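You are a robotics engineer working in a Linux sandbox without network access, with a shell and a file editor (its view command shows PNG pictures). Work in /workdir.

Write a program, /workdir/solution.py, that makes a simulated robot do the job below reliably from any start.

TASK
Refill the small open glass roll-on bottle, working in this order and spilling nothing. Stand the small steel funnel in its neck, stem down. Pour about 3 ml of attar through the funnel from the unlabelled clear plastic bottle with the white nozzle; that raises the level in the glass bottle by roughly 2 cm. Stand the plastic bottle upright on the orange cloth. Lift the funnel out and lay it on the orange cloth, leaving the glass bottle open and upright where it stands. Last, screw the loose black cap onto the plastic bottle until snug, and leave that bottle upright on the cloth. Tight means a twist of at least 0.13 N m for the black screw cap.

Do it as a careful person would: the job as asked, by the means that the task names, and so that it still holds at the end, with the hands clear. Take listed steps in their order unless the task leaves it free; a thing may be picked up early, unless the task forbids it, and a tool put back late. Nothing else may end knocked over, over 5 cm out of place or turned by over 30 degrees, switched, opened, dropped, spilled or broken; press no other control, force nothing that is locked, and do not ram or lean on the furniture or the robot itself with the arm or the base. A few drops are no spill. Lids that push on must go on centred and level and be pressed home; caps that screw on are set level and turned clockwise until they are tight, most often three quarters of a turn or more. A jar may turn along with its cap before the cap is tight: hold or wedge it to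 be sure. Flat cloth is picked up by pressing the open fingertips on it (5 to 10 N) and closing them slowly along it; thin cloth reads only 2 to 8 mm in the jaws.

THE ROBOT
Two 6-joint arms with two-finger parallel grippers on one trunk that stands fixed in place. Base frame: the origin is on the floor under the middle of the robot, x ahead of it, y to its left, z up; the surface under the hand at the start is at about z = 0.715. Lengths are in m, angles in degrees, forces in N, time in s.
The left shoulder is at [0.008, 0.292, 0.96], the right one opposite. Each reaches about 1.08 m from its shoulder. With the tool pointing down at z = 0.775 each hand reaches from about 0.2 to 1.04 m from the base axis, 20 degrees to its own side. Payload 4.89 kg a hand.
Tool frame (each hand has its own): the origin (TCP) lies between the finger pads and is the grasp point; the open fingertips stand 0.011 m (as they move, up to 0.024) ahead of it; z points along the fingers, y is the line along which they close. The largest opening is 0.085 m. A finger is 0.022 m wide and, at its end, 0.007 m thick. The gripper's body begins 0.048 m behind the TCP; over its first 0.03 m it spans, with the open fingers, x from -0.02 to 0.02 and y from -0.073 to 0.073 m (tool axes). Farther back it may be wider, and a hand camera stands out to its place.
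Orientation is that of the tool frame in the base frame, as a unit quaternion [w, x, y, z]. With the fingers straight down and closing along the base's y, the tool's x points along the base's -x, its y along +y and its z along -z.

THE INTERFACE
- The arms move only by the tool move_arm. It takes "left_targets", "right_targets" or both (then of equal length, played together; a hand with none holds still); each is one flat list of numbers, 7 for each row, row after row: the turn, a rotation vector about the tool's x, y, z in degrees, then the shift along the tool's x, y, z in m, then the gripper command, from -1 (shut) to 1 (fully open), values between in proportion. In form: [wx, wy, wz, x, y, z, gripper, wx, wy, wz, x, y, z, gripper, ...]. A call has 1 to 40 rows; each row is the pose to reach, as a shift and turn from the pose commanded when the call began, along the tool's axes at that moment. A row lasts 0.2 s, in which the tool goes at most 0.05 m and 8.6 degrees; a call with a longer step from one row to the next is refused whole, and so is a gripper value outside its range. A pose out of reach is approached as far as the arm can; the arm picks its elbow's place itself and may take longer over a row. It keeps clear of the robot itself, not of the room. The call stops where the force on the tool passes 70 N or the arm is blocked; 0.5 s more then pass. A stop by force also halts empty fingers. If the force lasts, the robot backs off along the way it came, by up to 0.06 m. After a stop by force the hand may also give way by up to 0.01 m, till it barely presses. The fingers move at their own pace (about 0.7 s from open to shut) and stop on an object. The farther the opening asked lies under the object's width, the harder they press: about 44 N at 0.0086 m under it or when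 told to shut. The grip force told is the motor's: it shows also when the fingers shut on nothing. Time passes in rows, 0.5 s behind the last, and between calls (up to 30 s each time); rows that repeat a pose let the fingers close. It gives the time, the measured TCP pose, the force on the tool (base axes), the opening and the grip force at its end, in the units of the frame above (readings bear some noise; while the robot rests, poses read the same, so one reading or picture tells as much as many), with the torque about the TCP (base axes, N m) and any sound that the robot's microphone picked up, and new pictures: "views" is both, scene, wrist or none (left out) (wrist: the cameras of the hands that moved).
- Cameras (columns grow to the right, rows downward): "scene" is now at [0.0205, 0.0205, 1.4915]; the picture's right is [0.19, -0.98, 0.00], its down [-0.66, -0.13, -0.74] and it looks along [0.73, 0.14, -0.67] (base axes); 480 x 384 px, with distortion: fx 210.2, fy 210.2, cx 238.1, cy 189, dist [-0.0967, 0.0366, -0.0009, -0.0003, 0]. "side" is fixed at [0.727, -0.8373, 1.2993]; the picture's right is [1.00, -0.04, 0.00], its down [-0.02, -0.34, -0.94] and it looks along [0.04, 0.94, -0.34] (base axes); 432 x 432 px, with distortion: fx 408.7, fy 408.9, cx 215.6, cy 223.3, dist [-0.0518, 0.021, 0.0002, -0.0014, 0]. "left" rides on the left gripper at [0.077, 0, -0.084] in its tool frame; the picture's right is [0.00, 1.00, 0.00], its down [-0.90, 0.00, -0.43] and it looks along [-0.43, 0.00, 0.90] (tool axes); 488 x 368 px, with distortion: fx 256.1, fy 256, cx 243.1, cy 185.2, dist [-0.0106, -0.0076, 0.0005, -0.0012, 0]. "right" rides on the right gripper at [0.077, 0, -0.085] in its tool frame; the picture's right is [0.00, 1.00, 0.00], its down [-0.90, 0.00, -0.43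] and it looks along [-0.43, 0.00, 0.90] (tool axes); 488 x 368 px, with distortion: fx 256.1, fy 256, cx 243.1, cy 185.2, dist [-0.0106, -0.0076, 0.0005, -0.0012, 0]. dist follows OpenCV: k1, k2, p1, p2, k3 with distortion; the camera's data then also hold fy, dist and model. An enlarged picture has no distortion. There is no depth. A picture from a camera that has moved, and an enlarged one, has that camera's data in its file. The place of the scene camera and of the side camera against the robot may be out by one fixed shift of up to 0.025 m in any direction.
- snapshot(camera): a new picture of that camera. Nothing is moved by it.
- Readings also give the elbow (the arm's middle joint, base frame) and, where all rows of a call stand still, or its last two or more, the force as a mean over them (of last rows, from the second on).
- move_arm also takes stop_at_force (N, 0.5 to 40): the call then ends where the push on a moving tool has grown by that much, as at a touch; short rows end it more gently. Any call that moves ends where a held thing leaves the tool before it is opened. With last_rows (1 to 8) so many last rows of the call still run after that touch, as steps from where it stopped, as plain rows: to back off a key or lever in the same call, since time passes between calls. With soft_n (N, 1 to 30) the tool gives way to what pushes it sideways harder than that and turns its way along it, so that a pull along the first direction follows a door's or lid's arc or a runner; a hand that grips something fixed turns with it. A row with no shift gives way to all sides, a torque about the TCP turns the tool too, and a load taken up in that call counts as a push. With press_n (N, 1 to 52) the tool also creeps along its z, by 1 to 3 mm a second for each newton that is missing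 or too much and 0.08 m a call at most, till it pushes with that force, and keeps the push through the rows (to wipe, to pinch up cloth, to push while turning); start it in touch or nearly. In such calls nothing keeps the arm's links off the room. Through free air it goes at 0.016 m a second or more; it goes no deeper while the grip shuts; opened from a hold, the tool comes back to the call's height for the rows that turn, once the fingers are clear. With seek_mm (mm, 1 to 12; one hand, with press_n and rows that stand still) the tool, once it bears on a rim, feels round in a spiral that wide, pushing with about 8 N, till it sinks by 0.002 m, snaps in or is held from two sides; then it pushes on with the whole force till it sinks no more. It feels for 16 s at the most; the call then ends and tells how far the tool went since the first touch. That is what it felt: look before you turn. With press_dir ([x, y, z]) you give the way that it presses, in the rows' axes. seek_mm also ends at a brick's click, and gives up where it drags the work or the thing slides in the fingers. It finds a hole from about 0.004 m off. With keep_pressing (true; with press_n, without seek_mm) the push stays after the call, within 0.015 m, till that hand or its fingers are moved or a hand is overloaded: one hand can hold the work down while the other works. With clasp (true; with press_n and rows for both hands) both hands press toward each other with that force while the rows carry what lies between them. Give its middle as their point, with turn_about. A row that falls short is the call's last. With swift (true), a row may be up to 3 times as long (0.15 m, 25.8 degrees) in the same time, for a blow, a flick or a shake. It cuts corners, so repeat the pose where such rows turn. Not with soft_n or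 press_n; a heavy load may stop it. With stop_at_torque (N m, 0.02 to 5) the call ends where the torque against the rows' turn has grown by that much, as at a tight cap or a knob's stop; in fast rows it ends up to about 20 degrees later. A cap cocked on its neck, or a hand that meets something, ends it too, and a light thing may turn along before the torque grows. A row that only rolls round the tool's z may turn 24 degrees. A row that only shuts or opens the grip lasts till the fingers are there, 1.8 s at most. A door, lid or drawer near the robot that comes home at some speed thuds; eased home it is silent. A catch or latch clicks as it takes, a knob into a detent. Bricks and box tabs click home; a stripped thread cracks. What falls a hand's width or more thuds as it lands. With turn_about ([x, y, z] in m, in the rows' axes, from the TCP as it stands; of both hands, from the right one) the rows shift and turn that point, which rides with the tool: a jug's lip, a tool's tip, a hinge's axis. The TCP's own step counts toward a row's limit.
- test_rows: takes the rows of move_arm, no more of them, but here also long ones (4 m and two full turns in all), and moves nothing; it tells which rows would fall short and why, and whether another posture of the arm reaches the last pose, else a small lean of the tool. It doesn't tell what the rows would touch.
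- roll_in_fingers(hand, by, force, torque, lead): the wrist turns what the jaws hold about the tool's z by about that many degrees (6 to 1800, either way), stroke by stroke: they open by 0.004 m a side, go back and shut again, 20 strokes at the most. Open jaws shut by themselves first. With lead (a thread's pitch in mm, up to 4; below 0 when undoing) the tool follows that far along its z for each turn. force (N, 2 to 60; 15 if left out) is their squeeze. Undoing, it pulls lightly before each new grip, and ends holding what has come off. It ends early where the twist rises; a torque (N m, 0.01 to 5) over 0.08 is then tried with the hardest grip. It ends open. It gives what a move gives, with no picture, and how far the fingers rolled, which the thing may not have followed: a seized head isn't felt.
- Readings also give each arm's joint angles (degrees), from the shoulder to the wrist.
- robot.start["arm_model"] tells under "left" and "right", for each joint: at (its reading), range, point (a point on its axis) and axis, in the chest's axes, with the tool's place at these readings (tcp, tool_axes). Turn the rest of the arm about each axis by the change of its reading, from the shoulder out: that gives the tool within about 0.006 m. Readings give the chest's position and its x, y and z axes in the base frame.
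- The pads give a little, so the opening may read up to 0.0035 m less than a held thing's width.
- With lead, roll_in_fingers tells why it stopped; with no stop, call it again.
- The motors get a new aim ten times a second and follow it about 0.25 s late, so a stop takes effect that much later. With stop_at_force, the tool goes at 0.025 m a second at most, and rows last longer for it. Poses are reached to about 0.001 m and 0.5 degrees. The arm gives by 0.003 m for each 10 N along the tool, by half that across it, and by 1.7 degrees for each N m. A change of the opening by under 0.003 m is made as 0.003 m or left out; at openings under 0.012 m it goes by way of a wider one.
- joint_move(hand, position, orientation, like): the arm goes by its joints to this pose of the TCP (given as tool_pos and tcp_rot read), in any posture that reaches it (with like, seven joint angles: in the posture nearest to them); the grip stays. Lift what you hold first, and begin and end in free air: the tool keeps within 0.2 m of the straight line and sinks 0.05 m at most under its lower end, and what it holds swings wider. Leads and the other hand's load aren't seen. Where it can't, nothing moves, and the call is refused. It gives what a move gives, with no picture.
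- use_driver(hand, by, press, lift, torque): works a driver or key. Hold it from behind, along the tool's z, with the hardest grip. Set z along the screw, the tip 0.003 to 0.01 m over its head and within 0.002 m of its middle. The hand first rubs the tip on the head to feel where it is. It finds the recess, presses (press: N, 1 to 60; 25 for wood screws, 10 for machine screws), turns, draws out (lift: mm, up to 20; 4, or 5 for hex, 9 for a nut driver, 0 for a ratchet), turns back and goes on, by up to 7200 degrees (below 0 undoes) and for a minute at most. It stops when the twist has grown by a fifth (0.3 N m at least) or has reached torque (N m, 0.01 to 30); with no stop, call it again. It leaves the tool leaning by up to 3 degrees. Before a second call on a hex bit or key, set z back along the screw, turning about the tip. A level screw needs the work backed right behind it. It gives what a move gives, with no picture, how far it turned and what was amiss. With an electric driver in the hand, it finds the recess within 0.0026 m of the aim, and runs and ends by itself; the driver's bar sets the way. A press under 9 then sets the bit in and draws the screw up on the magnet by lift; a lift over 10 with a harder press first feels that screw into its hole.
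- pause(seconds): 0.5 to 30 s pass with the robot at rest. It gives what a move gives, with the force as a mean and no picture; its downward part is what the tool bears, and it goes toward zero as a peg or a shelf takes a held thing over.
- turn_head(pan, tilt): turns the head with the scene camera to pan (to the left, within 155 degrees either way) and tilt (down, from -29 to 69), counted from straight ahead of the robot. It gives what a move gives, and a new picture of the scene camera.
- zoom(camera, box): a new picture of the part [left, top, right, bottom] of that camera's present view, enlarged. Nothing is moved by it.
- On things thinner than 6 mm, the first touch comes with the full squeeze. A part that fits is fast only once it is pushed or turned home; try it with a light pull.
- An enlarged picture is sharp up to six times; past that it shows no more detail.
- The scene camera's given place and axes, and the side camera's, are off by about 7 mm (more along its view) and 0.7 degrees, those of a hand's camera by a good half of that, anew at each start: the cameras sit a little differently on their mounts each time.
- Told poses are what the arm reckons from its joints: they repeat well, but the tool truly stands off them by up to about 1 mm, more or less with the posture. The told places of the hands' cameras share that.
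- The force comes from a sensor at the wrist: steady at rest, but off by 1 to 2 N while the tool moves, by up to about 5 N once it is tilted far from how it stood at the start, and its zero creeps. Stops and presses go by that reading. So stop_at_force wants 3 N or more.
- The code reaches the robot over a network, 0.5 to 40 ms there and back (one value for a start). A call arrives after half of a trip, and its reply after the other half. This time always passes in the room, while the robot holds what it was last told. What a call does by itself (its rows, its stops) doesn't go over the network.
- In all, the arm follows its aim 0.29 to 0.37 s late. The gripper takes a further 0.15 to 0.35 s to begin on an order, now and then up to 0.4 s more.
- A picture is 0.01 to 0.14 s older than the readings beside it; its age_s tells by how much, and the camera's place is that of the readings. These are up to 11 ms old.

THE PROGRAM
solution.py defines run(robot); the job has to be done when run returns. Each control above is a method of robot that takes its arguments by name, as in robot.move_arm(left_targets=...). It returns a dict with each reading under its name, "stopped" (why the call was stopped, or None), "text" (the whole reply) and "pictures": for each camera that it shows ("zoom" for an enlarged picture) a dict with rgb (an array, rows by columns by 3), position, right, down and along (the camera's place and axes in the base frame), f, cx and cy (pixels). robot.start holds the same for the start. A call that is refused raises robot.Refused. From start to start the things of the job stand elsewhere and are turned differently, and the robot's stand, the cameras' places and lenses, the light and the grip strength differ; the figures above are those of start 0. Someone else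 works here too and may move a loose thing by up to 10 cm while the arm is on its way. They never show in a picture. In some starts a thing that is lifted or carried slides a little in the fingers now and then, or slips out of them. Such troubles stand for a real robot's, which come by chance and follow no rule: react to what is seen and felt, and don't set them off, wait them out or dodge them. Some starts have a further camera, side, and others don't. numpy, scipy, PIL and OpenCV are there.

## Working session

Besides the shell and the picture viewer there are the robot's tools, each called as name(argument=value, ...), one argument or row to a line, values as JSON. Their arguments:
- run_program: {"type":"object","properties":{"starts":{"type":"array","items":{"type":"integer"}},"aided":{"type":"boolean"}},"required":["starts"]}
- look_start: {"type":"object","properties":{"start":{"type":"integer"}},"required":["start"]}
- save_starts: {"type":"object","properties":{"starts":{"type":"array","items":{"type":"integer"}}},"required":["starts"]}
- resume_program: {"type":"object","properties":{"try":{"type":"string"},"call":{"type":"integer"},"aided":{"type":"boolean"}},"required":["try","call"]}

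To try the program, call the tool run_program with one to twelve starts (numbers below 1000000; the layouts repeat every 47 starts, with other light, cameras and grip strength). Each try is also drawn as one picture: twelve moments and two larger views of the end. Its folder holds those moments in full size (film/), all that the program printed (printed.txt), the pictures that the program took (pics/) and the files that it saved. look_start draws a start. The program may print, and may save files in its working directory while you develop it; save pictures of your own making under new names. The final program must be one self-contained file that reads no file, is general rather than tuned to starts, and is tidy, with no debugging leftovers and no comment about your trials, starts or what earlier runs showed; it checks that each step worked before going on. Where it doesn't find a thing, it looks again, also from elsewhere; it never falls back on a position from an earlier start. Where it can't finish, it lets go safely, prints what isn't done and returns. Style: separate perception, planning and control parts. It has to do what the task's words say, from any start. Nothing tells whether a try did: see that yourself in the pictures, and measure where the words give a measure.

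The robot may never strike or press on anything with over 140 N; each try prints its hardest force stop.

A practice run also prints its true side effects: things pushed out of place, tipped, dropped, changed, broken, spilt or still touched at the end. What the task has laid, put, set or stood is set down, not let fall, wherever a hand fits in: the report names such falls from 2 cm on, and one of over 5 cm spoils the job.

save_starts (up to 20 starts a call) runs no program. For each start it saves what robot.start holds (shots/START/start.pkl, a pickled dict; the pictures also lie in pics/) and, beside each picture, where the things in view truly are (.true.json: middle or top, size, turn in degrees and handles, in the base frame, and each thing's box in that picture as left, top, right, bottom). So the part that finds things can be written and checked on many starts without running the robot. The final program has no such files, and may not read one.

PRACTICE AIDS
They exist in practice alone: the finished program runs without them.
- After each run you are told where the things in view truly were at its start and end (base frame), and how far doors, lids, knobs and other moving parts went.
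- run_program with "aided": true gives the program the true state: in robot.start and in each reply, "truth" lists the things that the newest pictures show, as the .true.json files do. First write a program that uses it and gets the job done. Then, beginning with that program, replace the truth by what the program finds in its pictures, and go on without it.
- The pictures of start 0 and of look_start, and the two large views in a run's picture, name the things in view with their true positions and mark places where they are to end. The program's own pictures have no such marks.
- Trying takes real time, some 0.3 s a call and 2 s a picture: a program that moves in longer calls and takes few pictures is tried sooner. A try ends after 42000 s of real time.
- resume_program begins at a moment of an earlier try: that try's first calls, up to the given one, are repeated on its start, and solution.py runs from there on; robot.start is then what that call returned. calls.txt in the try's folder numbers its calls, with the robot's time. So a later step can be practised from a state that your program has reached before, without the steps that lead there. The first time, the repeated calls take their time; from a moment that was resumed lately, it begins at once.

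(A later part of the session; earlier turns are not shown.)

```bash
cd /workdir && cat src/c1_kinematics.py src/c2_planner.py
```

```text
# ======================================================================================
# Planning: kinematics and clearances
# ======================================================================================

FULL_OPENING = 0.085
NO_POINTS = np.zeros((0, 3))


class Arm:
    """Closed-form kinematics of one arm. The left arm is the mirror image of the right one."""

    def __init__(self, start, hand):
        model = start["arm_model"][hand]
        points, axes = np.array(model["point"]), np.array(model["axis"])
        n = unit(axes[1])
        self.mirror = np.array([1.0, -side_of(hand), 1.0])
        self.base = points[0] + start["chest position"]
        self.upper, self.fore = (norm(v - n * (v @ n)) for v in (points[3] - points[1], points[4] - points[3]))
        self.offset = abs((points[5] - points[0]) @ n)
        self.link = abs((points[6] - points[5]) @ unit(axes[5]))
        self.tool = abs((model["tcp"] - points[5]) @ unit(axes[6]))
        self.low, self.high = (np.delete(model["range"], 2, 0) + [4.0, -4.0]).T

    def solve(self, pose, flipped):
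        """Joint angles that reach the pose with some travel to spare, or None."""
        z, x = self.mirror * pose.z, self.mirror * pose.R[:, 0]
        wrist = self.mirror * (pose.p - self.base) - self.tool * z
        radius = math.hypot(wrist[0], wrist[1])
        if radius < 2 * self.offset:
            return None
        q1 = math.atan2(wrist[1], wrist[0]) - math.asin(self.offset / radius)
        ahead, n = np.array([math.cos(q1), math.sin(q1), 0.0]), np.array([-math.sin(q1), math.cos(q1), 0.0])
        link = cross(z, n)
        sine = -norm(link) if flipped else norm(link)
        if abs(sine) < 0.3:
            return None
        link /= sine
        end = wrist - self.link * link
        out, up = end @ ahead, end[2]
        cosine = (out ** 2 + up ** 2 - self.upper ** 2 - self.fore ** 2) / (2 * self.upper * self.fore)
        if abs(cosine) > 0.975:
            return None
        q3 = math.acos(cosine)
        q2 = math.atan2(out, up) - math.atan2(self.fore * math.sin(q3), self.upper + self.fore * cosine)
        q4 = q2 + q3 + math.pi / 2 - math.atan2(link @ ahead, link[2])
        q = np.degrees([q1, q2, q3, q4, math.atan2(sine, z @ n), math.atan2(cross(x, link) @ z, -link @ x)])
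        middle = (self.low[3] + self.high[3]) / 2
        q[3] = middle + wrap(q[3] - middle)
        return q if np.all(q > self.low) and np.all(q < self.high) else None

    def forward(self, q):
        """The tool's pose and the corners of the arm from the shoulder to the wrist."""
        q1, q2, q3, q4, q5, q6 = np.radians(q)
        ahead, n = np.array([math.cos(q1), math.sin(q1), 0.0]), np.array([-math.sin(q1), math.cos(q1), 0.0])
        upper, fore, link = (math.sin(a) * ahead + math.cos(a) * UP for a in (q2, q2 + q3, q2 + q3 - q4 + math.pi / 2))
        z = math.cos(q5) * n + math.sin(q5) * cross(n, link)
        x = -math.cos(q6) * link - math.sin(q6) * cross(z, link)
        steps = [self.offset * n, self.upper * upper, -self.offset * n, self.fore * fore, self.offset * n,
                 self.link * link, self.tool * z]
        corners = np.cumsum(steps, 0) * self.mirror + self.base
        x, z = self.mirror * x, self.mirror * z
        return Pose(corners[-1], np.column_stack([x, cross(z, x), z])), corners

    def spare(self, q):
        """How much farther the arm could stretch."""
        return self.upper + self.fore - math.sqrt(self.upper ** 2 + self.fore ** 2
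                                                  + 2 * self.upper * self.fore * math.cos(math.radians(q[2])))

    def bearing(self, point):
        """The azimuth of the arm's own plane when it reaches for the point."""
        v = self.mirror * (point - self.base)
        return self.mirror[1] * (azimuth_of(v) - math.degrees(math.asin(self.offset / norm(flat(v)))))


# Balls that cover an arm: the link, the place along it and the radius.
ARM_BALLS = np.array([(0, 0.6, 0.06), (0, 0.8, 0.06), (0, 1, 0.07), (1, 1, 0.07), (2, 0.2, 0.05), (2, 0.35, 0.05),
                      (2, 0.5, 0.05), (2, 0.65, 0.05), (2, 0.8, 0.05), (2, 1, 0.06), (3, 0.5, 0.05), (3, 1, 0.06),
                      (4, 0.5, 0.048), (4, 1, 0.06), (5, 0.17, 0.043)])


def arm_balls(corners):
    link, part = ARM_BALLS[:, 0].astype(int), ARM_BALLS[:, 1:2]
    return corners[link] * (1 - part) + corners[link + 1] * part, ARM_BALLS[:, 2]


@functools.lru_cache(64)
def hand_boxes(opening):
    """Boxes in tool axes that cover the hand, as low and high corners; the fingers come first."""
    y = opening / 2
    s = 0.013 * (1 - (max(opening - 0.008, 0.0) / 0.077) ** 2)
    wide = 0.062 + 0.15 * opening
    boxes = []
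    for low, high in (((-0.011, y, s - 0.026), (0.011, y + 0.014, s + 0.011)),
                      ((-0.016, y, s - 0.045), (0.016, y + 0.034, s - 0.026)),
                      ((-0.02, y, -0.05), (0.02, min(y + 0.044, wide), s - 0.045))):
        boxes += [(low, high), ((low[0], -high[1], low[2]), (high[0], -low[1], high[2]))]
    boxes += [((-0.02, -wide, -0.098), (0.02, wide, -0.048)),
              ((-0.036, -0.036, -0.19), (0.036, 0.036, -0.096)),
              ((-0.054, -0.017, -0.122), (-0.03, 0.017, -0.08)),
              ((0.036, -0.014, -0.124), (0.1, 0.014, -0.08))]
    return np.array(boxes).transpose(1, 0, 2)


@functools.lru_cache(64)
def hand_points(opening):
    """Points all over the hand's boxes."""
    grids = [np.meshgrid(*(np.linspace(a, b, 2 + int((b - a) / 0.022)) for a, b in zip(low, high)))
             for low, high in zip(*hand_boxes(opening))]
    return np.vstack([np.stack(g, -1).reshape(-1, 3) for g in grids])


def box_distance(points, low, high):
    """Signed distance from each point to the nearest box."""
    d = np.maximum(low - points[:, None], points[:, None] - high)
    return (np.sqrt((np.maximum(d, 0) ** 2).sum(2)) + np.minimum(d.max(2), 0)).min(1)


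class Limb(namedtuple("Limb", "hand arm seat flipped opening loads")):
    """An arm as it is set: its camera's seat, the wrist's side, the opening and what it holds (shape to pose)."""

    def at(self, pose):
        q = self.arm.solve(pose, self.flipped)
        return None if q is None else Posture(self, q)

    def through(self, poses):
        """Postures along the poses, or None if the arm cannot pass through them smoothly."""
        postures = []
        for pose in poses:
            posture = self.at(pose)
            if posture is None or (postures and np.abs(posture.q - postures[-1].q).max() > 100):
                return None
            postures.append(posture)
        return postures

    def opened(self, opening):
        return self._replace(opening=opening, loads={})


class Posture:
    """A limb at some joint angles, as balls round the arm and boxes round the hand."""

    def __init__(self, limb, q):
        self.limb, self.q = limb, q
        self.pose, corners = limb.arm.forward(q)
        self.centres, self.radii = arm_balls(corners)
        self.hull = self.pose.at(np.vstack([hand_points(limb.opening),
                                            *(pose.at(shape.surface) for shape, pose in limb.loads.items())]))

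    def distance(self, points, radii=0.0):
        """The gap to some points or balls, exact up to some centimetres."""
        gap = ((cdist(points, self.centres) - self.radii).min(1) - radii).min(initial=0.1)
        local = self.pose.local(points)
        near = np.linalg.norm(local + 0.07 * UP, axis=1) < 0.17 + radii
        gaps = box_distance(local[near], *hand_boxes(self.limb.opening))
        for shape, pose in self.limb.loads.items():
            gaps = np.minimum(gaps, shape.distance(pose.local(local[near])))
        return min(gap, (gaps - (radii[near] if np.ndim(radii) else radii)).min(initial=0.1))

    def gap_to(self, rival):
        return min(min(a.distance(b.hull), a.distance(b.centres, b.radii)) for a, b in ((self, rival), (rival, self)))

    def strain(self):
        """A cost, in mm of clearance, for a nearly stretched arm and for a wrist near its limits."""
        return (250 * max(0.0, 0.04 - self.limb.arm.spare(self.q)) + 0.03 * abs(abs(self.q[4]) - 90)
                + 0.1 * max(0.0, abs(abs(self.q[4]) - 90) - 50) + 0.02 * max(0.0, abs(self.q[5]) - 100))


# ======================================================================================
# Planning: grasps, places, lookouts and routes
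# ======================================================================================

# How a thing is held: its width, the opening asked, how far out on the pads its axis lies,
# and the heights, pitches and rolls to choose from, the best first.
Grip = namedtuple("Grip", "shape width squeeze depth heights pitches rolls")
FUNNEL_GRIP = Grip(FUNNEL, 0.040, 0.034, 0.011, (0.039,), (45, 35, 55, 25, 68), (0, 180))
POURING_GRIP = Grip(PLASTIC, 0.045, 0.038, 0.007, (0.046, 0.058), (80, 72, 88), (180,))
STEADYING_GRIP = Grip(PLASTIC, 0.045, 0.037, 0.013, (0.058,), (88, 80), (180,))
SHIFTING_GRIP = Grip(PLASTIC, 0.045, 0.038, 0.007, (0.058,), (45, 30, 60, 80, 100), (0, 180))
CAP_GRIP = Grip(CAP, 0.026, 0.019, 0.012, (0.018,), (15, 25, 5, 35, 45), (0, 180))
PLAY = 0.022
SPINS = range(0, 360, 15)
HOPELESS = -1000
LEAST_CLEARANCE, TRAVEL_CLEARANCE = 0.004, 0.018

# A move to a pose, the pose from which the open hand comes or to which it leaves, and the merit in mm of clearance.
Move = namedtuple("Move", "merit limb pose away")
Pour = namedtuple("Pour", "merit azimuth way postures")
Capping = namedtuple("Capping", "merit holder swing")


def best(options):
    return max((option for option in options if option), key=lambda option: option.merit, default=None)


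def park_pose(hand, flipped):
    if flipped:
        return Pose([0.7, 0.36 * side_of(hand), 1.14], tool_axes(-15 * side_of(hand), 80, 180))
    return Pose([0.56, 0.36 * side_of(hand), 1.18], tool_axes(0, 10))


def looking(limb, eye, target, roll):
    """The tool's pose that has the camera at the eye and the target in the picture, clear of the fingers."""
    ray = unit(target - eye)
    right = unit(cross(UP, ray))
    R = turn(ray, roll) @ turn(right, -15) @ np.column_stack([right, cross(ray, right), ray])
    return Pose(eye, R) * limb.seat.inv()


def pouring_pose(in_hand, mouth, azimuth, way, tilt):
    """The tool's pose as the bottle is rolled over, one way or the other, with its nozzle coming over the mouth."""
    ahead = in_hand.R[2]
    upright = turn(UP, azimuth - azimuth_of(ahead))
    R = turn(heading(azimuth), way * tilt) @ upright
    back, above = np.interp(tilt, (0, 75), (0.075, 0)), np.interp(tilt, (0, 75, 90, 105), (0.055, 0.045, 0.021, 0.014))
    tip = mouth + above * UP + (back + 0.002) * way * heading(azimuth + 90)
    return Pose(tip - PLASTIC.height * R[:, 2], R) * in_hand.inv()


class Planner:
    """Plans in a scene: the cloth's flat top, the things that rest there, and points on small things lying about."""

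    def __init__(self, middle, half, things, litter):
        self.middle, self.half, self.things, self.litter = middle, half, things, litter
        self.obstacles = np.vstack([litter] + [pose.at(shape.surface) for shape, pose in things.items()])

    def supposing(self, things):
        return Planner(self.middle, self.half, things, self.litter)

    def headroom(self, points):
        """Height over the cloth, with a margin for taller things on the table far to either side."""
        beyond = (np.abs(points[:, 1] - self.middle[1]) > self.half[1] + 0.24) & (points[:, 0] > self.middle[0] - 0.1)
        return points[:, 2] - self.middle[2] - 0.1 * beyond

    def clearance(self, postures, rivals=(), enough=-1.0, floor=0.0):
        """The least gap to the things, the other arm and a floor over the cloth; it gives up once under enough."""
        gap = 0.1
        for posture in postures:
            low = min(self.headroom(posture.hull).min(), (self.headroom(posture.centres) - posture.radii).min()) - floor
            gap = min(gap, 3 * low, posture.distance(self.obstacles), *(posture.gap_to(rival) for rival in rivals))
            if gap < enough:
                break
        return gap

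    def merit(self, postures, rivals=()):
        gap = self.clearance(postures, rivals, LEAST_CLEARANCE) if postures else 0.0
        if gap < LEAST_CLEARANCE:
            return None
        return 1000 * min(gap, 0.016) - max(posture.strain() for posture in postures)

    def move(self, limb, pose, bonus=0.0, rivals=()):
        """How the open hand best comes to a pose, or leaves it."""
        postures = limb.through([pose, pose.raised(0.025)])
        there = self.merit(postures, rivals)
        options = []
        for rise in (0.5, 1.5, 0.0) if there is not None else ():
            away = pose.shifted(0.07 * unit(rise * UP - pose.z))
            merit = self.merit(limb.through(pose.line_to(away, 0.025)), rivals)
            if merit is not None:
                options.append(Move(min(merit, there) + bonus, limb, pose, away))
                if merit >= there:
                    break
        return best(options)

    def grasps(self, grip, limbs):
        """All grasps of a thing, the best first, each with a label for its kind."""
        thing, around = self.things[grip.shape], self.supposing(without(self.things, grip.shape))
        options = []
        for limb, flipped, height, pitch, roll in itertools.product(limbs, (False, True), *grip[4:]):
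            bonus = -(grip.pitches.index(pitch) + grip.heights.index(height) + 2 * grip.rolls.index(roll)
                      + 3 * (flipped != limb.flipped) + 3 * flipped)
            for azimuth in SPINS:
                R = tool_axes(azimuth, pitch, roll)
                move = around.move(limb.opened(grip.width + PLAY)._replace(flipped=flipped),
                                   thing * Pose(height * UP - grip.depth * R[:, 2], R), bonus)
                if move:
                    options.append(((limb.hand, flipped, height, pitch, roll), move))
        return sorted(options, key=lambda option: -option[1].merit)

    def grasp(self, grip, limbs, sequel):
        """The best grasp, with an eye on what sequel(planner, limb, in_hand) plans for the thing once it is held."""
        after, chosen, tried = self.supposing(without(self.things, grip.shape)), None, set()
        for kind, move in self.grasps(grip, limbs):
            if chosen and move.merit + 16 <= chosen.merit:
                break
            if kind not in tried:
                tried.add(kind)
                plan = sequel(after, move.limb, move.pose.inv() * self.things[grip.shape])
                chosen = best([chosen, plan and move._replace(merit=move.merit + plan.merit)])
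        return chosen

    def spots(self, count, toward):
        """Places well inside the cloth with room round them, the best first, each with a bonus."""
        grid = plane_grid(self.middle, np.array(self.half) - (0.058, 0.08), 0.01).reshape(-1, 3)
        room = cdist(grid[:, :2], self.obstacles[:, :2]).min(1, initial=0.2)
        bonus = 150 * (np.minimum(room, 0.07) - 0.07) - 40 * np.linalg.norm(grid - toward, axis=1)
        spots = []
        for k in np.argsort(-bonus):
            if room[k] > 0.036 and len(spots) < count and all(norm(grid[k] - spot) > 0.035 for spot, _ in spots):
                spots.append((grid[k], bonus[k]))
        return spots

    def setting(self, limb, in_hand, target, bonus=0.0):
        """The best way to bring a held thing to the target, turned any way about its own axis."""
        return best(self.move(limb, target * Pose(np.zeros(3), turn(UP, azimuth)) * in_hand.inv(), bonus)
                    for azimuth in SPINS)

    def seating(self, limb, in_hand):
        glass = self.things[GLASS]
        return self.setting(limb, in_hand, Pose(glass.along(FUNNEL_SEAT), glass.R))

    def standings(self, limb, in_hand):
        """Ways to stand a held thing on the cloth, the best first."""
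        moves = [self.setting(limb, in_hand, Pose(spot), bonus) for spot, bonus in self.spots(16, self.middle - (0.2, 0, 0))]
        return sorted(filter(None, moves), key=lambda move: -move.merit)

    def placing(self, moves, shape, in_hand, plans):
        """Of the ways to put a held thing down, the one that leaves the best chances to the plans that follow."""
        options = []
        for move in moves[:10]:
            after = self.supposing({**self.things, shape: move.pose * in_hand})
            sequels = [plan(after) for plan in plans]
            options.append(move._replace(merit=move.merit + sum(plan.merit if plan else HOPELESS for plan in sequels)))
            if best(options).merit > 22 + 10 * len(plans) - 2 * len(options):
                break
        return best(options)

    def layings(self, limb, in_hand, count):
        """Ways to lay the held funnel on its side, or nearly so, with the fingers beside it; the best first."""
        level = turn(UP, 90 - azimuth_of(in_hand.R[1]))
        moves = [best(self.move(limb, FUNNEL.rested(leaning(azimuth, way * tilt) @ level, spot) * in_hand.inv(),
                                bonus + 0.3 * (tilt - 68))
                      for azimuth in range(0, 360, 20) for way in (1, -1) for tilt in (68, 60, 52))
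                 for spot, bonus in self.spots(count, self.middle)]
        return sorted(filter(None, moves), key=lambda move: -move.merit)

    def pours(self, limb, in_hand):
        """Ways to pour into the funnel, the best first; the bottle had best lie on its own arm's side."""
        mouth, options = self.things[FUNNEL].along(FUNNEL.height), []
        for azimuth, way in itertools.product(range(-90, 91, 10), (1, -1)):
            postures = limb.opened(POURING_GRIP.width).through(
                pouring_pose(in_hand, mouth, azimuth, way, tilt) for tilt in (0, 25, 50, 75, 90, 105, 120, 135))
            merit = self.merit(postures)
            if merit is not None:
                options.append(Pour(merit + 2 * (way * side_of(limb.hand) - 1), azimuth, way, postures))
        return sorted(options, key=lambda option: -option.merit)

    def capping(self, limb, in_hand, holders):
        """A grasp that holds the bottle, and the widest clockwise swing of the cap's hand that stays clear of it."""
        bottle = self.things[PLASTIC]
        free = self.supposing(without(self.things, PLASTIC))
        poses = [bottle * Pose(CAP_SEAT * UP, turn(UP, -azimuth)) * in_hand.inv() for azimuth in SPINS]
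        postures = [limb.through([pose, pose.raised(0.035)]) for pose in poses]
        postures = [pair if free.merit(pair) is not None else None for pair in postures]
        options = []
        for holder in holders:
            rival = [holder.limb.opened(STEADYING_GRIP.width).at(holder.pose)]
            merits = [free.merit(pair, rival) for pair in postures]
            for first, count in itertools.product(range(len(poses)), (3, 4, 5, 6, 7)):
                run = [(first + k) % len(poses) for k in range(count)]
                if all(merits[k] is not None for k in run) and np.ptp([postures[k][0].q[5] for k in run]) < 200:
                    merit = min(holder.merit, *(merits[k] for k in run)) + 1.5 * (count - 7)
                    options.append(Capping(merit, holder, [poses[k] for k in run]))
        return best(options)

    def holders(self, limb):
        return [move for _, move in self.supposing(without(self.things, CAP)).grasps(STEADYING_GRIP, [limb])[:10]]

    def cap_grasp(self, limbs):
        holders = {other(limb.hand): self.holders(limb) for limb in limbs}
        return self.grasp(CAP_GRIP, limbs, lambda planner, limb, in_hand: planner.capping(limb, in_hand, holders[limb.hand]))

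    def lookout(self, limb, points, rivals, things, elevations, apart_from=None):
        """A pose from which the camera sees the points past the things and the other hand in all its postures."""
        target, options = points.mean(0), []
        for azimuth, elevation, distance, roll in itertools.product(
                range(-120, 121, 15), elevations, (0.2, 0.25, 0.32), (0, 180, 90, -90)):
            eye = target - distance * heading(azimuth, -elevation)
            posture = limb.at(looking(limb, eye, target, roll))
            if posture:
                apart = 90 if apart_from is None else abs(wrap(azimuth - apart_from))
                merit = (-posture.strain() - 30 * distance - 2 * elevations.index(elevation)
                         - 0.003 * (apart - 90) ** 2 - 2 * (abs(roll) == 90))
                options.append((merit, eye, posture))
        chosen = None
        for merit, eye, posture in sorted(options, key=lambda option: -option[0]):
            if chosen and merit <= chosen.merit:
                break
            if self.clearance([posture], rivals, 0.02) >= 0.02:
                hands = [(p.pose, p.limb.opening) for p in [posture, *rivals[-3:]]]
                hidden = out_of_sight(points, eye, hands, things).mean()
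                backed = out_of_sight(eye + 1.6 * (points - eye), eye, (), things).mean()
                chosen = best([chosen, Move(merit - 30 * hidden - 12 * backed, limb, posture.pose, None)])
        return chosen

    def ramps(self, posture, rivals, floor):
        """Straight ways up, or up and back, from a posture into open air, each with a cost."""
        least = min(0.008, self.clearance([posture], rivals) - 0.0015)
        back = unit(flat(posture.limb.arm.base - posture.pose.p))
        ways = [(0.0, [posture])] * bool(self.clearance([posture], rivals, floor=floor) >= TRAVEL_CLEARANCE)
        for slant in (0.0, 0.7, 2.5):
            postures = [posture]
            for count in range(1, 25):
                step = posture.limb.at(posture.pose.shifted(0.01 * count * unit(UP + slant * back)))
                if not step or np.abs(step.q - postures[-1].q).max() > 30 or self.clearance([step], rivals) < least:
                    break
                postures = postures + [step]
                if count % 3 == 0 and self.clearance([step], rivals, floor=floor) >= TRAVEL_CLEARANCE:
                    ways.append((0.01 * count + 0.04 * slant, postures))
        return ways

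    def route(self, start, goal, rivals, floor=0.0):
        """Poses from a posture to a goal: out into open air, across above the floor, and in again."""
        end = start.limb.at(goal)
        if end is None or self.clearance([end], rivals) < 0.001:
            return None
        pairs = itertools.product(self.ramps(start, rivals, floor), self.ramps(end, rivals, floor))
        for (_, rise), (_, fall) in sorted(pairs, key=lambda pair: pair[0][0] + pair[1][0])[:150]:
            middle = sweep(rise[-1], fall[-1])
            if self.clearance(middle, rivals, TRAVEL_CLEARANCE, floor) >= TRAVEL_CLEARANCE:
                return [posture.pose for posture in rise[2::2] + middle + fall[::2][::-1]]
        return None


def sweep(start, end):
    """Postures from one to another as the joints turn evenly, easing in and out."""
    def between(parts):
        return [Posture(start.limb, start.q + part * (end.q - start.q)) for part in parts]

    rough = [posture.pose for posture in between(np.linspace(0, 1, 9))]
    pace = max(max(norm(a.p - b.p) / 0.03, a.angle_to(b) / 6.5) for a, b in zip(rough, rough[1:]))
    count = math.ceil(8 * pace * math.pi / 2) + 1
    return between((1 - np.cos(np.arange(1, count + 1) * math.pi / count)) / 2)
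```

```bash
cd /workdir && cat src/d_control.py src/e_bench.py
```

```text
# ======================================================================================
# Control
# ======================================================================================

def reconciled(aim, reached):
    """The aim, drawn toward the pose that was reached: a little within the arm's scatter, fully beyond it."""
    error = aim.inv() * reached
    shift, angle = (v * max(0.2, 1 - scatter / (norm(v) + 1e-9))
                    for v, scatter in ((error.p, 0.0006), (error.rotvec(), 0.005)))
    return aim * Pose(shift, spin(angle))


class Rig:
    """The robot's calls in terms of poses, and its latest readings."""

    def __init__(self, robot):
        self.robot, self.reading, self.lenses = robot, dict(robot.start), robot.start["pictures"]
        self.arms = {hand: Arm(robot.start, hand) for hand in HANDS}
        self.seats = {hand: self.pose(hand).inv() * told_camera(self.lenses[hand]) for hand in HANDS}
        self.fixes = {camera: Pose(np.zeros(3)) for camera in self.lenses}
        self.asked = {hand: FULL_OPENING for hand in HANDS}
        self.aims = {hand: self.pose(hand) for hand in HANDS}

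    def call(self, control, **arguments):
        try:
            reply = getattr(self.robot, control)(**arguments)
        except self.robot.Refused as refusal:
            raise Trouble(f"{control} was refused: {refusal}") from refusal
        self.reading.update(reply)
        return reply

    def pose(self, hand):
        w, *xyz = self.reading[hand + "_tcp_rot"]
        return Pose(self.reading[hand + "_tool_pos"], Rotation.from_quat([*xyz, w]).as_matrix())

    def joints(self, hand):
        return np.delete(self.reading[hand + "_joint angles"], 2)

    def opening(self, hand):
        return self.reading[hand + "_opening"]

    def force(self, hand):
        return np.array(self.reading[hand + "_wrist_force"])

    def twist(self, hand, axis):
        """The torque on a hand about the z axis of a pose."""
        return (self.reading[hand + "_moment"] + cross(self.pose(hand).p - axis.p, self.force(hand))) @ axis.z

    def seat(self, hand):
        return self.seats[hand] * self.fixes[hand]

    def wait(self, seconds):
        self.call("pause", seconds=seconds)

    def play(self, hand, steps, **options):
        """Play poses that are counted from the tool's present aim. Gives the reason if the call was stopped."""
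        grip = 2 * self.asked[hand] / FULL_OPENING - 1
        rows = [float(v) for step in steps for v in (*np.degrees(step.rotvec()), *step.p, grip)]
        stopped = self.call("move_arm", **{hand + "_targets": rows}, **options)["stopped"]
        self.aims[hand] = self.pose(hand) if stopped else reconciled(self.aims[hand] * steps[-1], self.pose(hand))
        return stopped

    def grip(self, hand, opening):
        if opening != self.asked[hand]:
            self.asked[hand] = opening
            self.play(hand, [Pose(np.zeros(3))] * 4)

    def follow(self, hand, poses):
        """Move through the poses in free air, and make sure that the hand got there."""
        while poses:
            here = self.aims[hand]
            part = list(itertools.takewhile(lambda pose: here.angle_to(pose) < 150, poses[:39]))
            poses = poses[len(part):]
            stopped = self.play(hand, [here.inv() * pose for pose in part + part[-1:]])
            if stopped:
                raise Trouble(f"the {hand} hand was stopped: {stopped}")
            if norm(self.pose(hand).p - part[-1].p) > 0.01 or self.pose(hand).angle_to(part[-1]) > 3:
                raise Trouble(f"the {hand} hand fell short of its aim")

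    def glide(self, hand, goal, step=0.012):
        self.follow(hand, self.aims[hand].line_to(goal, step, 4.0))

    def feel(self, hand, shift, force):
        """Move slowly until something is touched. Gives whether it was."""
        steps = Pose(np.zeros(3)).line_to(Pose(shift @ self.pose(hand).R), max(0.0008, norm(shift) / 39))
        return bool(self.play(hand, steps, stop_at_force=force))

    def flip(self, hand, pose, flipped):
        """Go by the joints to a pose, with the wrist on the given side."""
        *xyz, w = Rotation.from_matrix(pose.R).as_quat().tolist()
        like = np.insert(self.arms[hand].solve(pose, flipped), 2, 0.0).tolist()
        self.call("joint_move", hand=hand, position=pose.p.tolist(), orientation=[w, *xyz], like=like)
        self.aims[hand] = reconciled(pose, self.pose(hand))
        if (self.joints(hand)[4] < 0) != flipped:
            raise Trouble(f"the {hand} wrist did not turn over")

    def enlarged(self, camera, corner, size):
        box = [int(round(v)) for v in (*corner, *(corner + size))]
        picture = self.call("zoom", camera=camera, box=box)["pictures"]["zoom"]
        hands = [(self.pose(hand), round(self.opening(hand), 3)) for hand in HANDS]
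        return View(picture, camera, self.fixes[camera], hands)

    def overview(self):
        return self.enlarged("scene", np.zeros(2), np.array(self.lenses["scene"]["rgb"].shape[1::-1]))

    def views(self, hand, points, least_zoom=1.0):
        """Pictures from a hand's camera, enlarged as far as they can be while they cover the points."""
        lens = self.lenses[hand]
        size = np.array(lens["rgb"].shape[1::-1])
        local = (self.pose(hand) * self.seat(hand)).local(points)
        pixels = np.clip(lens["f"] * local[:, :2] / np.maximum(local[:, 2:], 0.02) + (lens["cx"], lens["cy"]), 0, size)
        low, span = pixels.min(0), np.ptp(pixels, axis=0)
        tile = size * np.clip((span / size).max(), 1 / 6, 1 / least_zoom)
        counts = np.maximum(np.ceil(span / tile - 0.2), 1).astype(int)
        middles = [low + span * (np.array(index) + 0.5) / counts for index in np.ndindex(*counts)]
        return [self.enlarged(hand, np.clip(middle - tile / 2, 0, size - tile), tile) for middle in middles]


# ======================================================================================
# Skills: looking, travelling, taking and putting
# ======================================================================================

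Hold = namedtuple("Hold", "grip in_hand")
# Standpoints of the left camera for a look over the cloth: the eye and its aim from the cloth's middle, and the roll.
STANDPOINTS = (((-0.17, 0.19, 0.26), (0, 0.09, 0), 0), ((-0.27, 0.02, 0.24), (0, -0.1, 0), 0),
               ((-0.18, 0.1, 0.3), (0, 0, 0), -80))
CORNERS = np.array(list(itertools.product((-1, 1), repeat=3)))
LIFT = 0.025


def surroundings(shape, pose, margin=0.008):
    return (pose.at(shape.surface[::4])[:, None] + margin * CORNERS).reshape(-1, 3)


class Bench:
    """Keeps track of the things on the cloth and in the hands, and moves the hands among them."""

    def __init__(self, robot):
        self.rig, self.planner, self.holds = Rig(robot), None, {}
        self.attempt, self.surveyed = 0, False

    @property
    def things(self):
        return self.planner.things

    def note(self, shape, pose):
        self.planner = self.planner.supposing({**self.things, shape: pose})

    def holder_of(self, shape):
        return next((hand for hand, hold in self.holds.items() if hold.grip.shape is shape), None)

    def held(self, hand):
        return self.rig.pose(hand) * self.holds[hand].in_hand

    def everything(self):
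        return {**self.things, **{hold.grip.shape: self.held(hand) for hand, hold in self.holds.items()}}

    def limb(self, hand):
        rig, hold = self.rig, self.holds.get(hand)
        loads = {hold.grip.shape: hold.in_hand} if hold else {}
        return Limb(hand, rig.arms[hand], rig.seat(hand), rig.joints(hand)[4] < 0, round(rig.opening(hand), 3), loads)

    def limbs(self):
        return [self.limb(hand).opened(FULL_OPENING) for hand in HANDS]

    def posture(self, hand):
        return Posture(self.limb(hand), self.rig.joints(hand))

    # Travelling

    def travel(self, hand, goal, high):
        """Follow a clear route, if there is one; a high one keeps over whatever may stand on the cloth."""
        for floor in (PLASTIC.height, 0.0) if high else (0.0,):
            route = self.planner.route(self.posture(hand), goal, [self.posture(other(hand))], floor)
            if route:
                self.rig.follow(hand, route)
                return True
        return False

    def go(self, hand, goal):
        """Take a hand to the goal, if need be by way of its parking place. Loads are carried low."""
        if not self.travel(hand, goal, hand not in self.holds):
            self.park(hand)
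            if not self.travel(hand, goal, hand not in self.holds):
                raise Trouble(f"the {hand} hand has no clear route")

    def park(self, hand, flipped=None):
        now = self.limb(hand).flipped
        goal = park_pose(hand, now)
        if norm(goal.p - self.rig.pose(hand).p) > 0.02 and not self.travel(hand, goal, True):
            raise Trouble(f"the {hand} hand has no clear way out")
        if flipped not in (None, now):
            self.rig.flip(hand, park_pose(hand, flipped), flipped)

    def bring(self, limb, goal):
        """Take a hand to the goal with its wrist on the planned side."""
        if limb.flipped != self.limb(limb.hand).flipped:
            self.park(limb.hand, limb.flipped)
        self.go(limb.hand, goal)

    # Looking

    def find_cloth(self):
        for head in (None, (0, 35), (35, 35), (-35, 35)):
            if head:
                self.rig.call("turn_head", pan=head[0], tilt=head[1])
            guess = spot_cloth(self.rig.overview())
            if guess is not None:
                return guess
        raise Trouble("the orange cloth was not found")

    def scan(self, hand):
        """Pictures of all the cloth from several standpoints of one hand, which differ from attempt to attempt."""
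        middle, mirror = self.planner.middle, np.array([1, side_of(hand), 1])
        self.park(other(hand))
        self.park(hand, False)
        self.rig.grip(hand, FULL_OPENING)
        space = middle + (CORNERS + UP) * (*self.planner.half, 0.04)
        aside = turn(UP, (0, 10, -10)[self.attempt % 3])
        standpoints = []
        for eye, aim, roll in STANDPOINTS:
            pose = looking(self.limb(hand), middle + mirror * (aside @ eye), middle + mirror * aim, side_of(hand) * roll)
            if self.travel(hand, pose, True):
                standpoints.append(self.rig.views(hand, space, 2.0))
        if len(standpoints) < 2:
            raise Trouble(f"the {hand} hand cannot look over the cloth")
        return standpoints

    def survey(self):
        """Find the cloth, the cameras' true seats and all the things."""
        self.planner = Planner(self.find_cloth(), (0.16, 0.23), {}, NO_POINTS)
        standpoints = [views for hand in HANDS for views in self.scan(hand)]
        fixes, top = calibrate(standpoints, self.planner.middle)
        self.rig.fixes.update(fixes)
        low, high = top.min(0), top.max(0)
        self.planner = Planner((low + high) / 2, (high - low)[:2] / 2, {}, NO_POINTS)
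        self.take_stock(sum(standpoints, []))
        self.surveyed = True

    def look_round(self):
        """Find all the things anew; a second hand looks too if one is missed."""
        views = []
        for hand in sorted(set(HANDS) - set(self.holds), key=lambda hand: (self.limb(hand).flipped, hand)):
            views += sum(self.scan(hand), [])
            if not self.take_stock(views):
                return

    def take_stock(self, views):
        """Update the scene from pictures of all the cloth. Gives the things that were not found."""
        planner = self.planner
        carried = {hold.grip.shape: self.held(hand) for hand, hold in self.holds.items()}
        things, litter = find_all(views, planner.middle, planner.half, planner.things, carried)
        self.planner = Planner(planner.middle, planner.half, things, litter)
        return [shape for shape in SHAPES if shape not in things and shape not in carried]

    def watch(self, hand, shape):
        """Look closely at a resting thing, and make sure that it is still there."""
        self.sight_resting(shape, self.rig.views(hand, surroundings(shape, self.things[shape], 0.012)))

    def sight_resting(self, shape, views):
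        pose, score = refit_resting(shape, self.things[shape], views, self.everything())
        if score < 0.8 * shape.sure:
            raise Trouble(f"the {shape.name} is not where it was")
        self.note(shape, pose)

    def gripping(self, hand, grip):
        return abs(self.rig.opening(hand) - grip.width) < 0.004

    def check_hold(self, hand):
        grip = self.holds[hand].grip
        if not self.gripping(hand, grip):
            raise Trouble(f"the {grip.shape.name} is not in the fingers")

    def sight_held(self, hand, views):
        """See how the held thing sits in the fingers now."""
        self.check_hold(hand)
        grip, tool = self.holds[hand].grip, self.rig.pose(hand)
        pose, score = fit_held(grip.shape, self.held(hand), tool, views, self.everything())
        if score < 0.8 * grip.shape.sure:
            raise Trouble(f"the {grip.shape.name} is not seen in the fingers")
        self.holds[hand] = Hold(grip, tool.inv() * pose)

    def inspect(self, hand):
        self.sight_held(hand, self.rig.views(hand, surroundings(self.holds[hand].grip.shape, self.held(hand))))

    def post(self, hand, points, rivals, hiders, elevations, apart_from=None):
        """Send a free hand to where its camera sees the points."""
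        limb, elevations = self.limb(hand).opened(FULL_OPENING), list(np.roll(elevations, self.attempt))
        for flipped in (limb.flipped, not limb.flipped):
            lookout = self.planner.lookout(limb._replace(flipped=flipped), points, rivals, hiders, elevations, apart_from)
            if lookout and lookout.merit > -30:
                self.rig.grip(hand, FULL_OPENING)
                return self.bring(lookout.limb, lookout.pose)
        raise Trouble(f"the {hand} hand finds no place to watch from")

    def sight_pair(self, hand, base):
        """See with both cameras how the held thing lies against a resting one."""
        shape = self.holds[hand].grip.shape
        points = np.vstack([surroundings(shape, self.held(hand), 0.005), surroundings(base, self.things[base], 0.005)])
        views = [view for eye in HANDS for view in self.rig.views(eye, points)]
        self.sight_resting(base, views)
        top = self.things[base].along(base.height)
        for view in views:
            view.camera = view.camera.shifted(-displacement(view, base, self.things[base], top, self.everything()))
        self.sight_held(hand, views)
        return views

    def aligned(self, hand, target):
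        """The tool's pose that has the held thing at the target, turned no more than need be."""
        held = self.held(hand)
        return self.rig.pose(hand).turned(swing(held.z, target.z), held.p).shifted(target.p - held.p)

    def line_up(self, hand, base, height, tolerance):
        """Bring the held thing onto the axis of a resting one, at a height over its foot."""
        grip = self.holds[hand].grip
        for _ in range(6):
            views = self.sight_pair(hand, base)
            held, target = self.held(hand), self.things[base] * Pose(height * UP)
            held = held.shifted(foot_error(views, grip.shape, held, self.everything()))
            self.holds[hand] = Hold(grip, self.rig.pose(hand).inv() * held)
            self.rig.glide(hand, self.aligned(hand, target), 0.005)
            error = target.local(held.p)
            if norm(flat(error)) < tolerance and abs(error[2]) < 0.004 and angle_between(held.z, target.z) < 3:
                return
        raise Trouble(f"the {grip.shape.name} could not be lined up")

    # Taking and putting

    def grasp(self, grip, move):
        """Come up to a thing, keeping it in sight, and close the fingers on it."""
        hand, shape, planned = move.limb.hand, grip.shape, self.things[grip.shape]
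        height = planned.local(move.pose.along(grip.depth))[2]
        self.rig.grip(hand, move.limb.opening)
        self.bring(move.limb, move.away)
        for left in (0.5, 0.0, 0.0):
            self.watch(hand, shape)
            seen = self.things[shape]
            goal = move.pose.turned(swing(planned.z, seen.z), planned.along(height))
            goal = goal.shifted(seen.along(height) - planned.along(height) + left * (move.away.p - move.pose.p))
            self.rig.glide(hand, goal)
        self.rig.grip(hand, grip.squeeze)
        if not self.gripping(hand, grip):
            raise Trouble(f"the fingers missed the {shape.name}")

    def pick_up(self, hand, grip):
        """Count a grasped thing as held."""
        self.holds[hand] = Hold(grip, self.rig.pose(hand).inv() * self.things[grip.shape])
        self.planner = self.planner.supposing(without(self.things, grip.shape))

    def take(self, grip, move):
        """Grasp a thing and lift it. Gives the hand."""
        hand = move.limb.hand
        self.park(other(hand))
        self.grasp(grip, move)
        self.pick_up(hand, grip)
        self.rig.glide(hand, self.rig.pose(hand).raised(LIFT), 0.005)
        self.inspect(hand)
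        return hand

    def release(self, hand):
        hold = self.holds.get(hand)
        self.rig.grip(hand, min(round(self.rig.opening(hand), 3) + PLAY, FULL_OPENING))
        if hold:
            self.note(hold.grip.shape, self.held(hand))
            del self.holds[hand]

    def let_go(self, hand, away):
        """Open the fingers and draw them back by the given shift."""
        self.release(hand)
        self.rig.glide(hand, self.rig.pose(hand).shifted(away))

    def put(self, hand, move):
        """Set the held thing down on the cloth by feel, and see that it stays."""
        shape, target = self.holds[hand].grip.shape, move.pose * self.holds[hand].in_hand
        self.park(other(hand))
        self.go(hand, move.pose.raised(LIFT))
        self.inspect(hand)
        self.rig.glide(hand, self.aligned(hand, target.raised(0.006)), 0.005)
        touched = self.rig.feel(hand, -0.017 * UP, 3.0)
        self.check_hold(hand)
        if not touched and shape is not FUNNEL:
            raise Trouble(f"the {shape.name} did not touch down")
        self.let_go(hand, move.away.p - move.pose.p)
        pose = self.things[shape]
        resting = leaning(azimuth_of(pose.z), shape.rests[0] if shape is FUNNEL else 0)
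        self.note(shape, shape.rested(resting, flat(pose.along(shape.height / 2)) + self.planner.middle[2] * UP))
        self.watch(hand, shape)

    def set_down(self, hand, plans=()):
        """Put the held thing where it leaves the best chances to the plans that follow."""
        grip, in_hand = self.holds[hand]
        limb = self.limb(hand).opened(grip.width + PLAY)
        moves = self.planner.layings(limb, in_hand, 12) if grip.shape is FUNNEL else self.planner.standings(limb, in_hand)
        move = self.planner.placing(moves, grip.shape, in_hand, plans)
        if not move:
            raise Trouble(f"there is no place for the {grip.shape.name}")
        self.put(hand, move)

    def restand(self, grip, plans=()):
        """Stand a thing where the plans become possible, if there is such a place. Gives whether there was."""
        move = self.planner.grasp(grip, self.limbs(), lambda after, limb, in_hand: after.placing(
            after.standings(limb, in_hand), grip.shape, in_hand, plans))
        if not move or move.merit < HOPELESS / 2:
            return False
        self.set_down(self.take(grip, move), plans)
        return True

    def fetch(self, grip, plan):
        """Have a thing in a hand, taken as the plan says; what is in the way is moved first. Gives the hand."""
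        hand = self.holder_of(grip.shape)
        if hand:
            return hand
        move = plan(self.planner)
        if not move and any(self.restand(shifting, [plan]) for shifting in (SHIFTING_GRIP, CAP_GRIP)):
            move = plan(self.planner)
        if not move:
            raise Trouble(f"the {grip.shape.name} cannot be reached")
        return self.take(grip, move)
```

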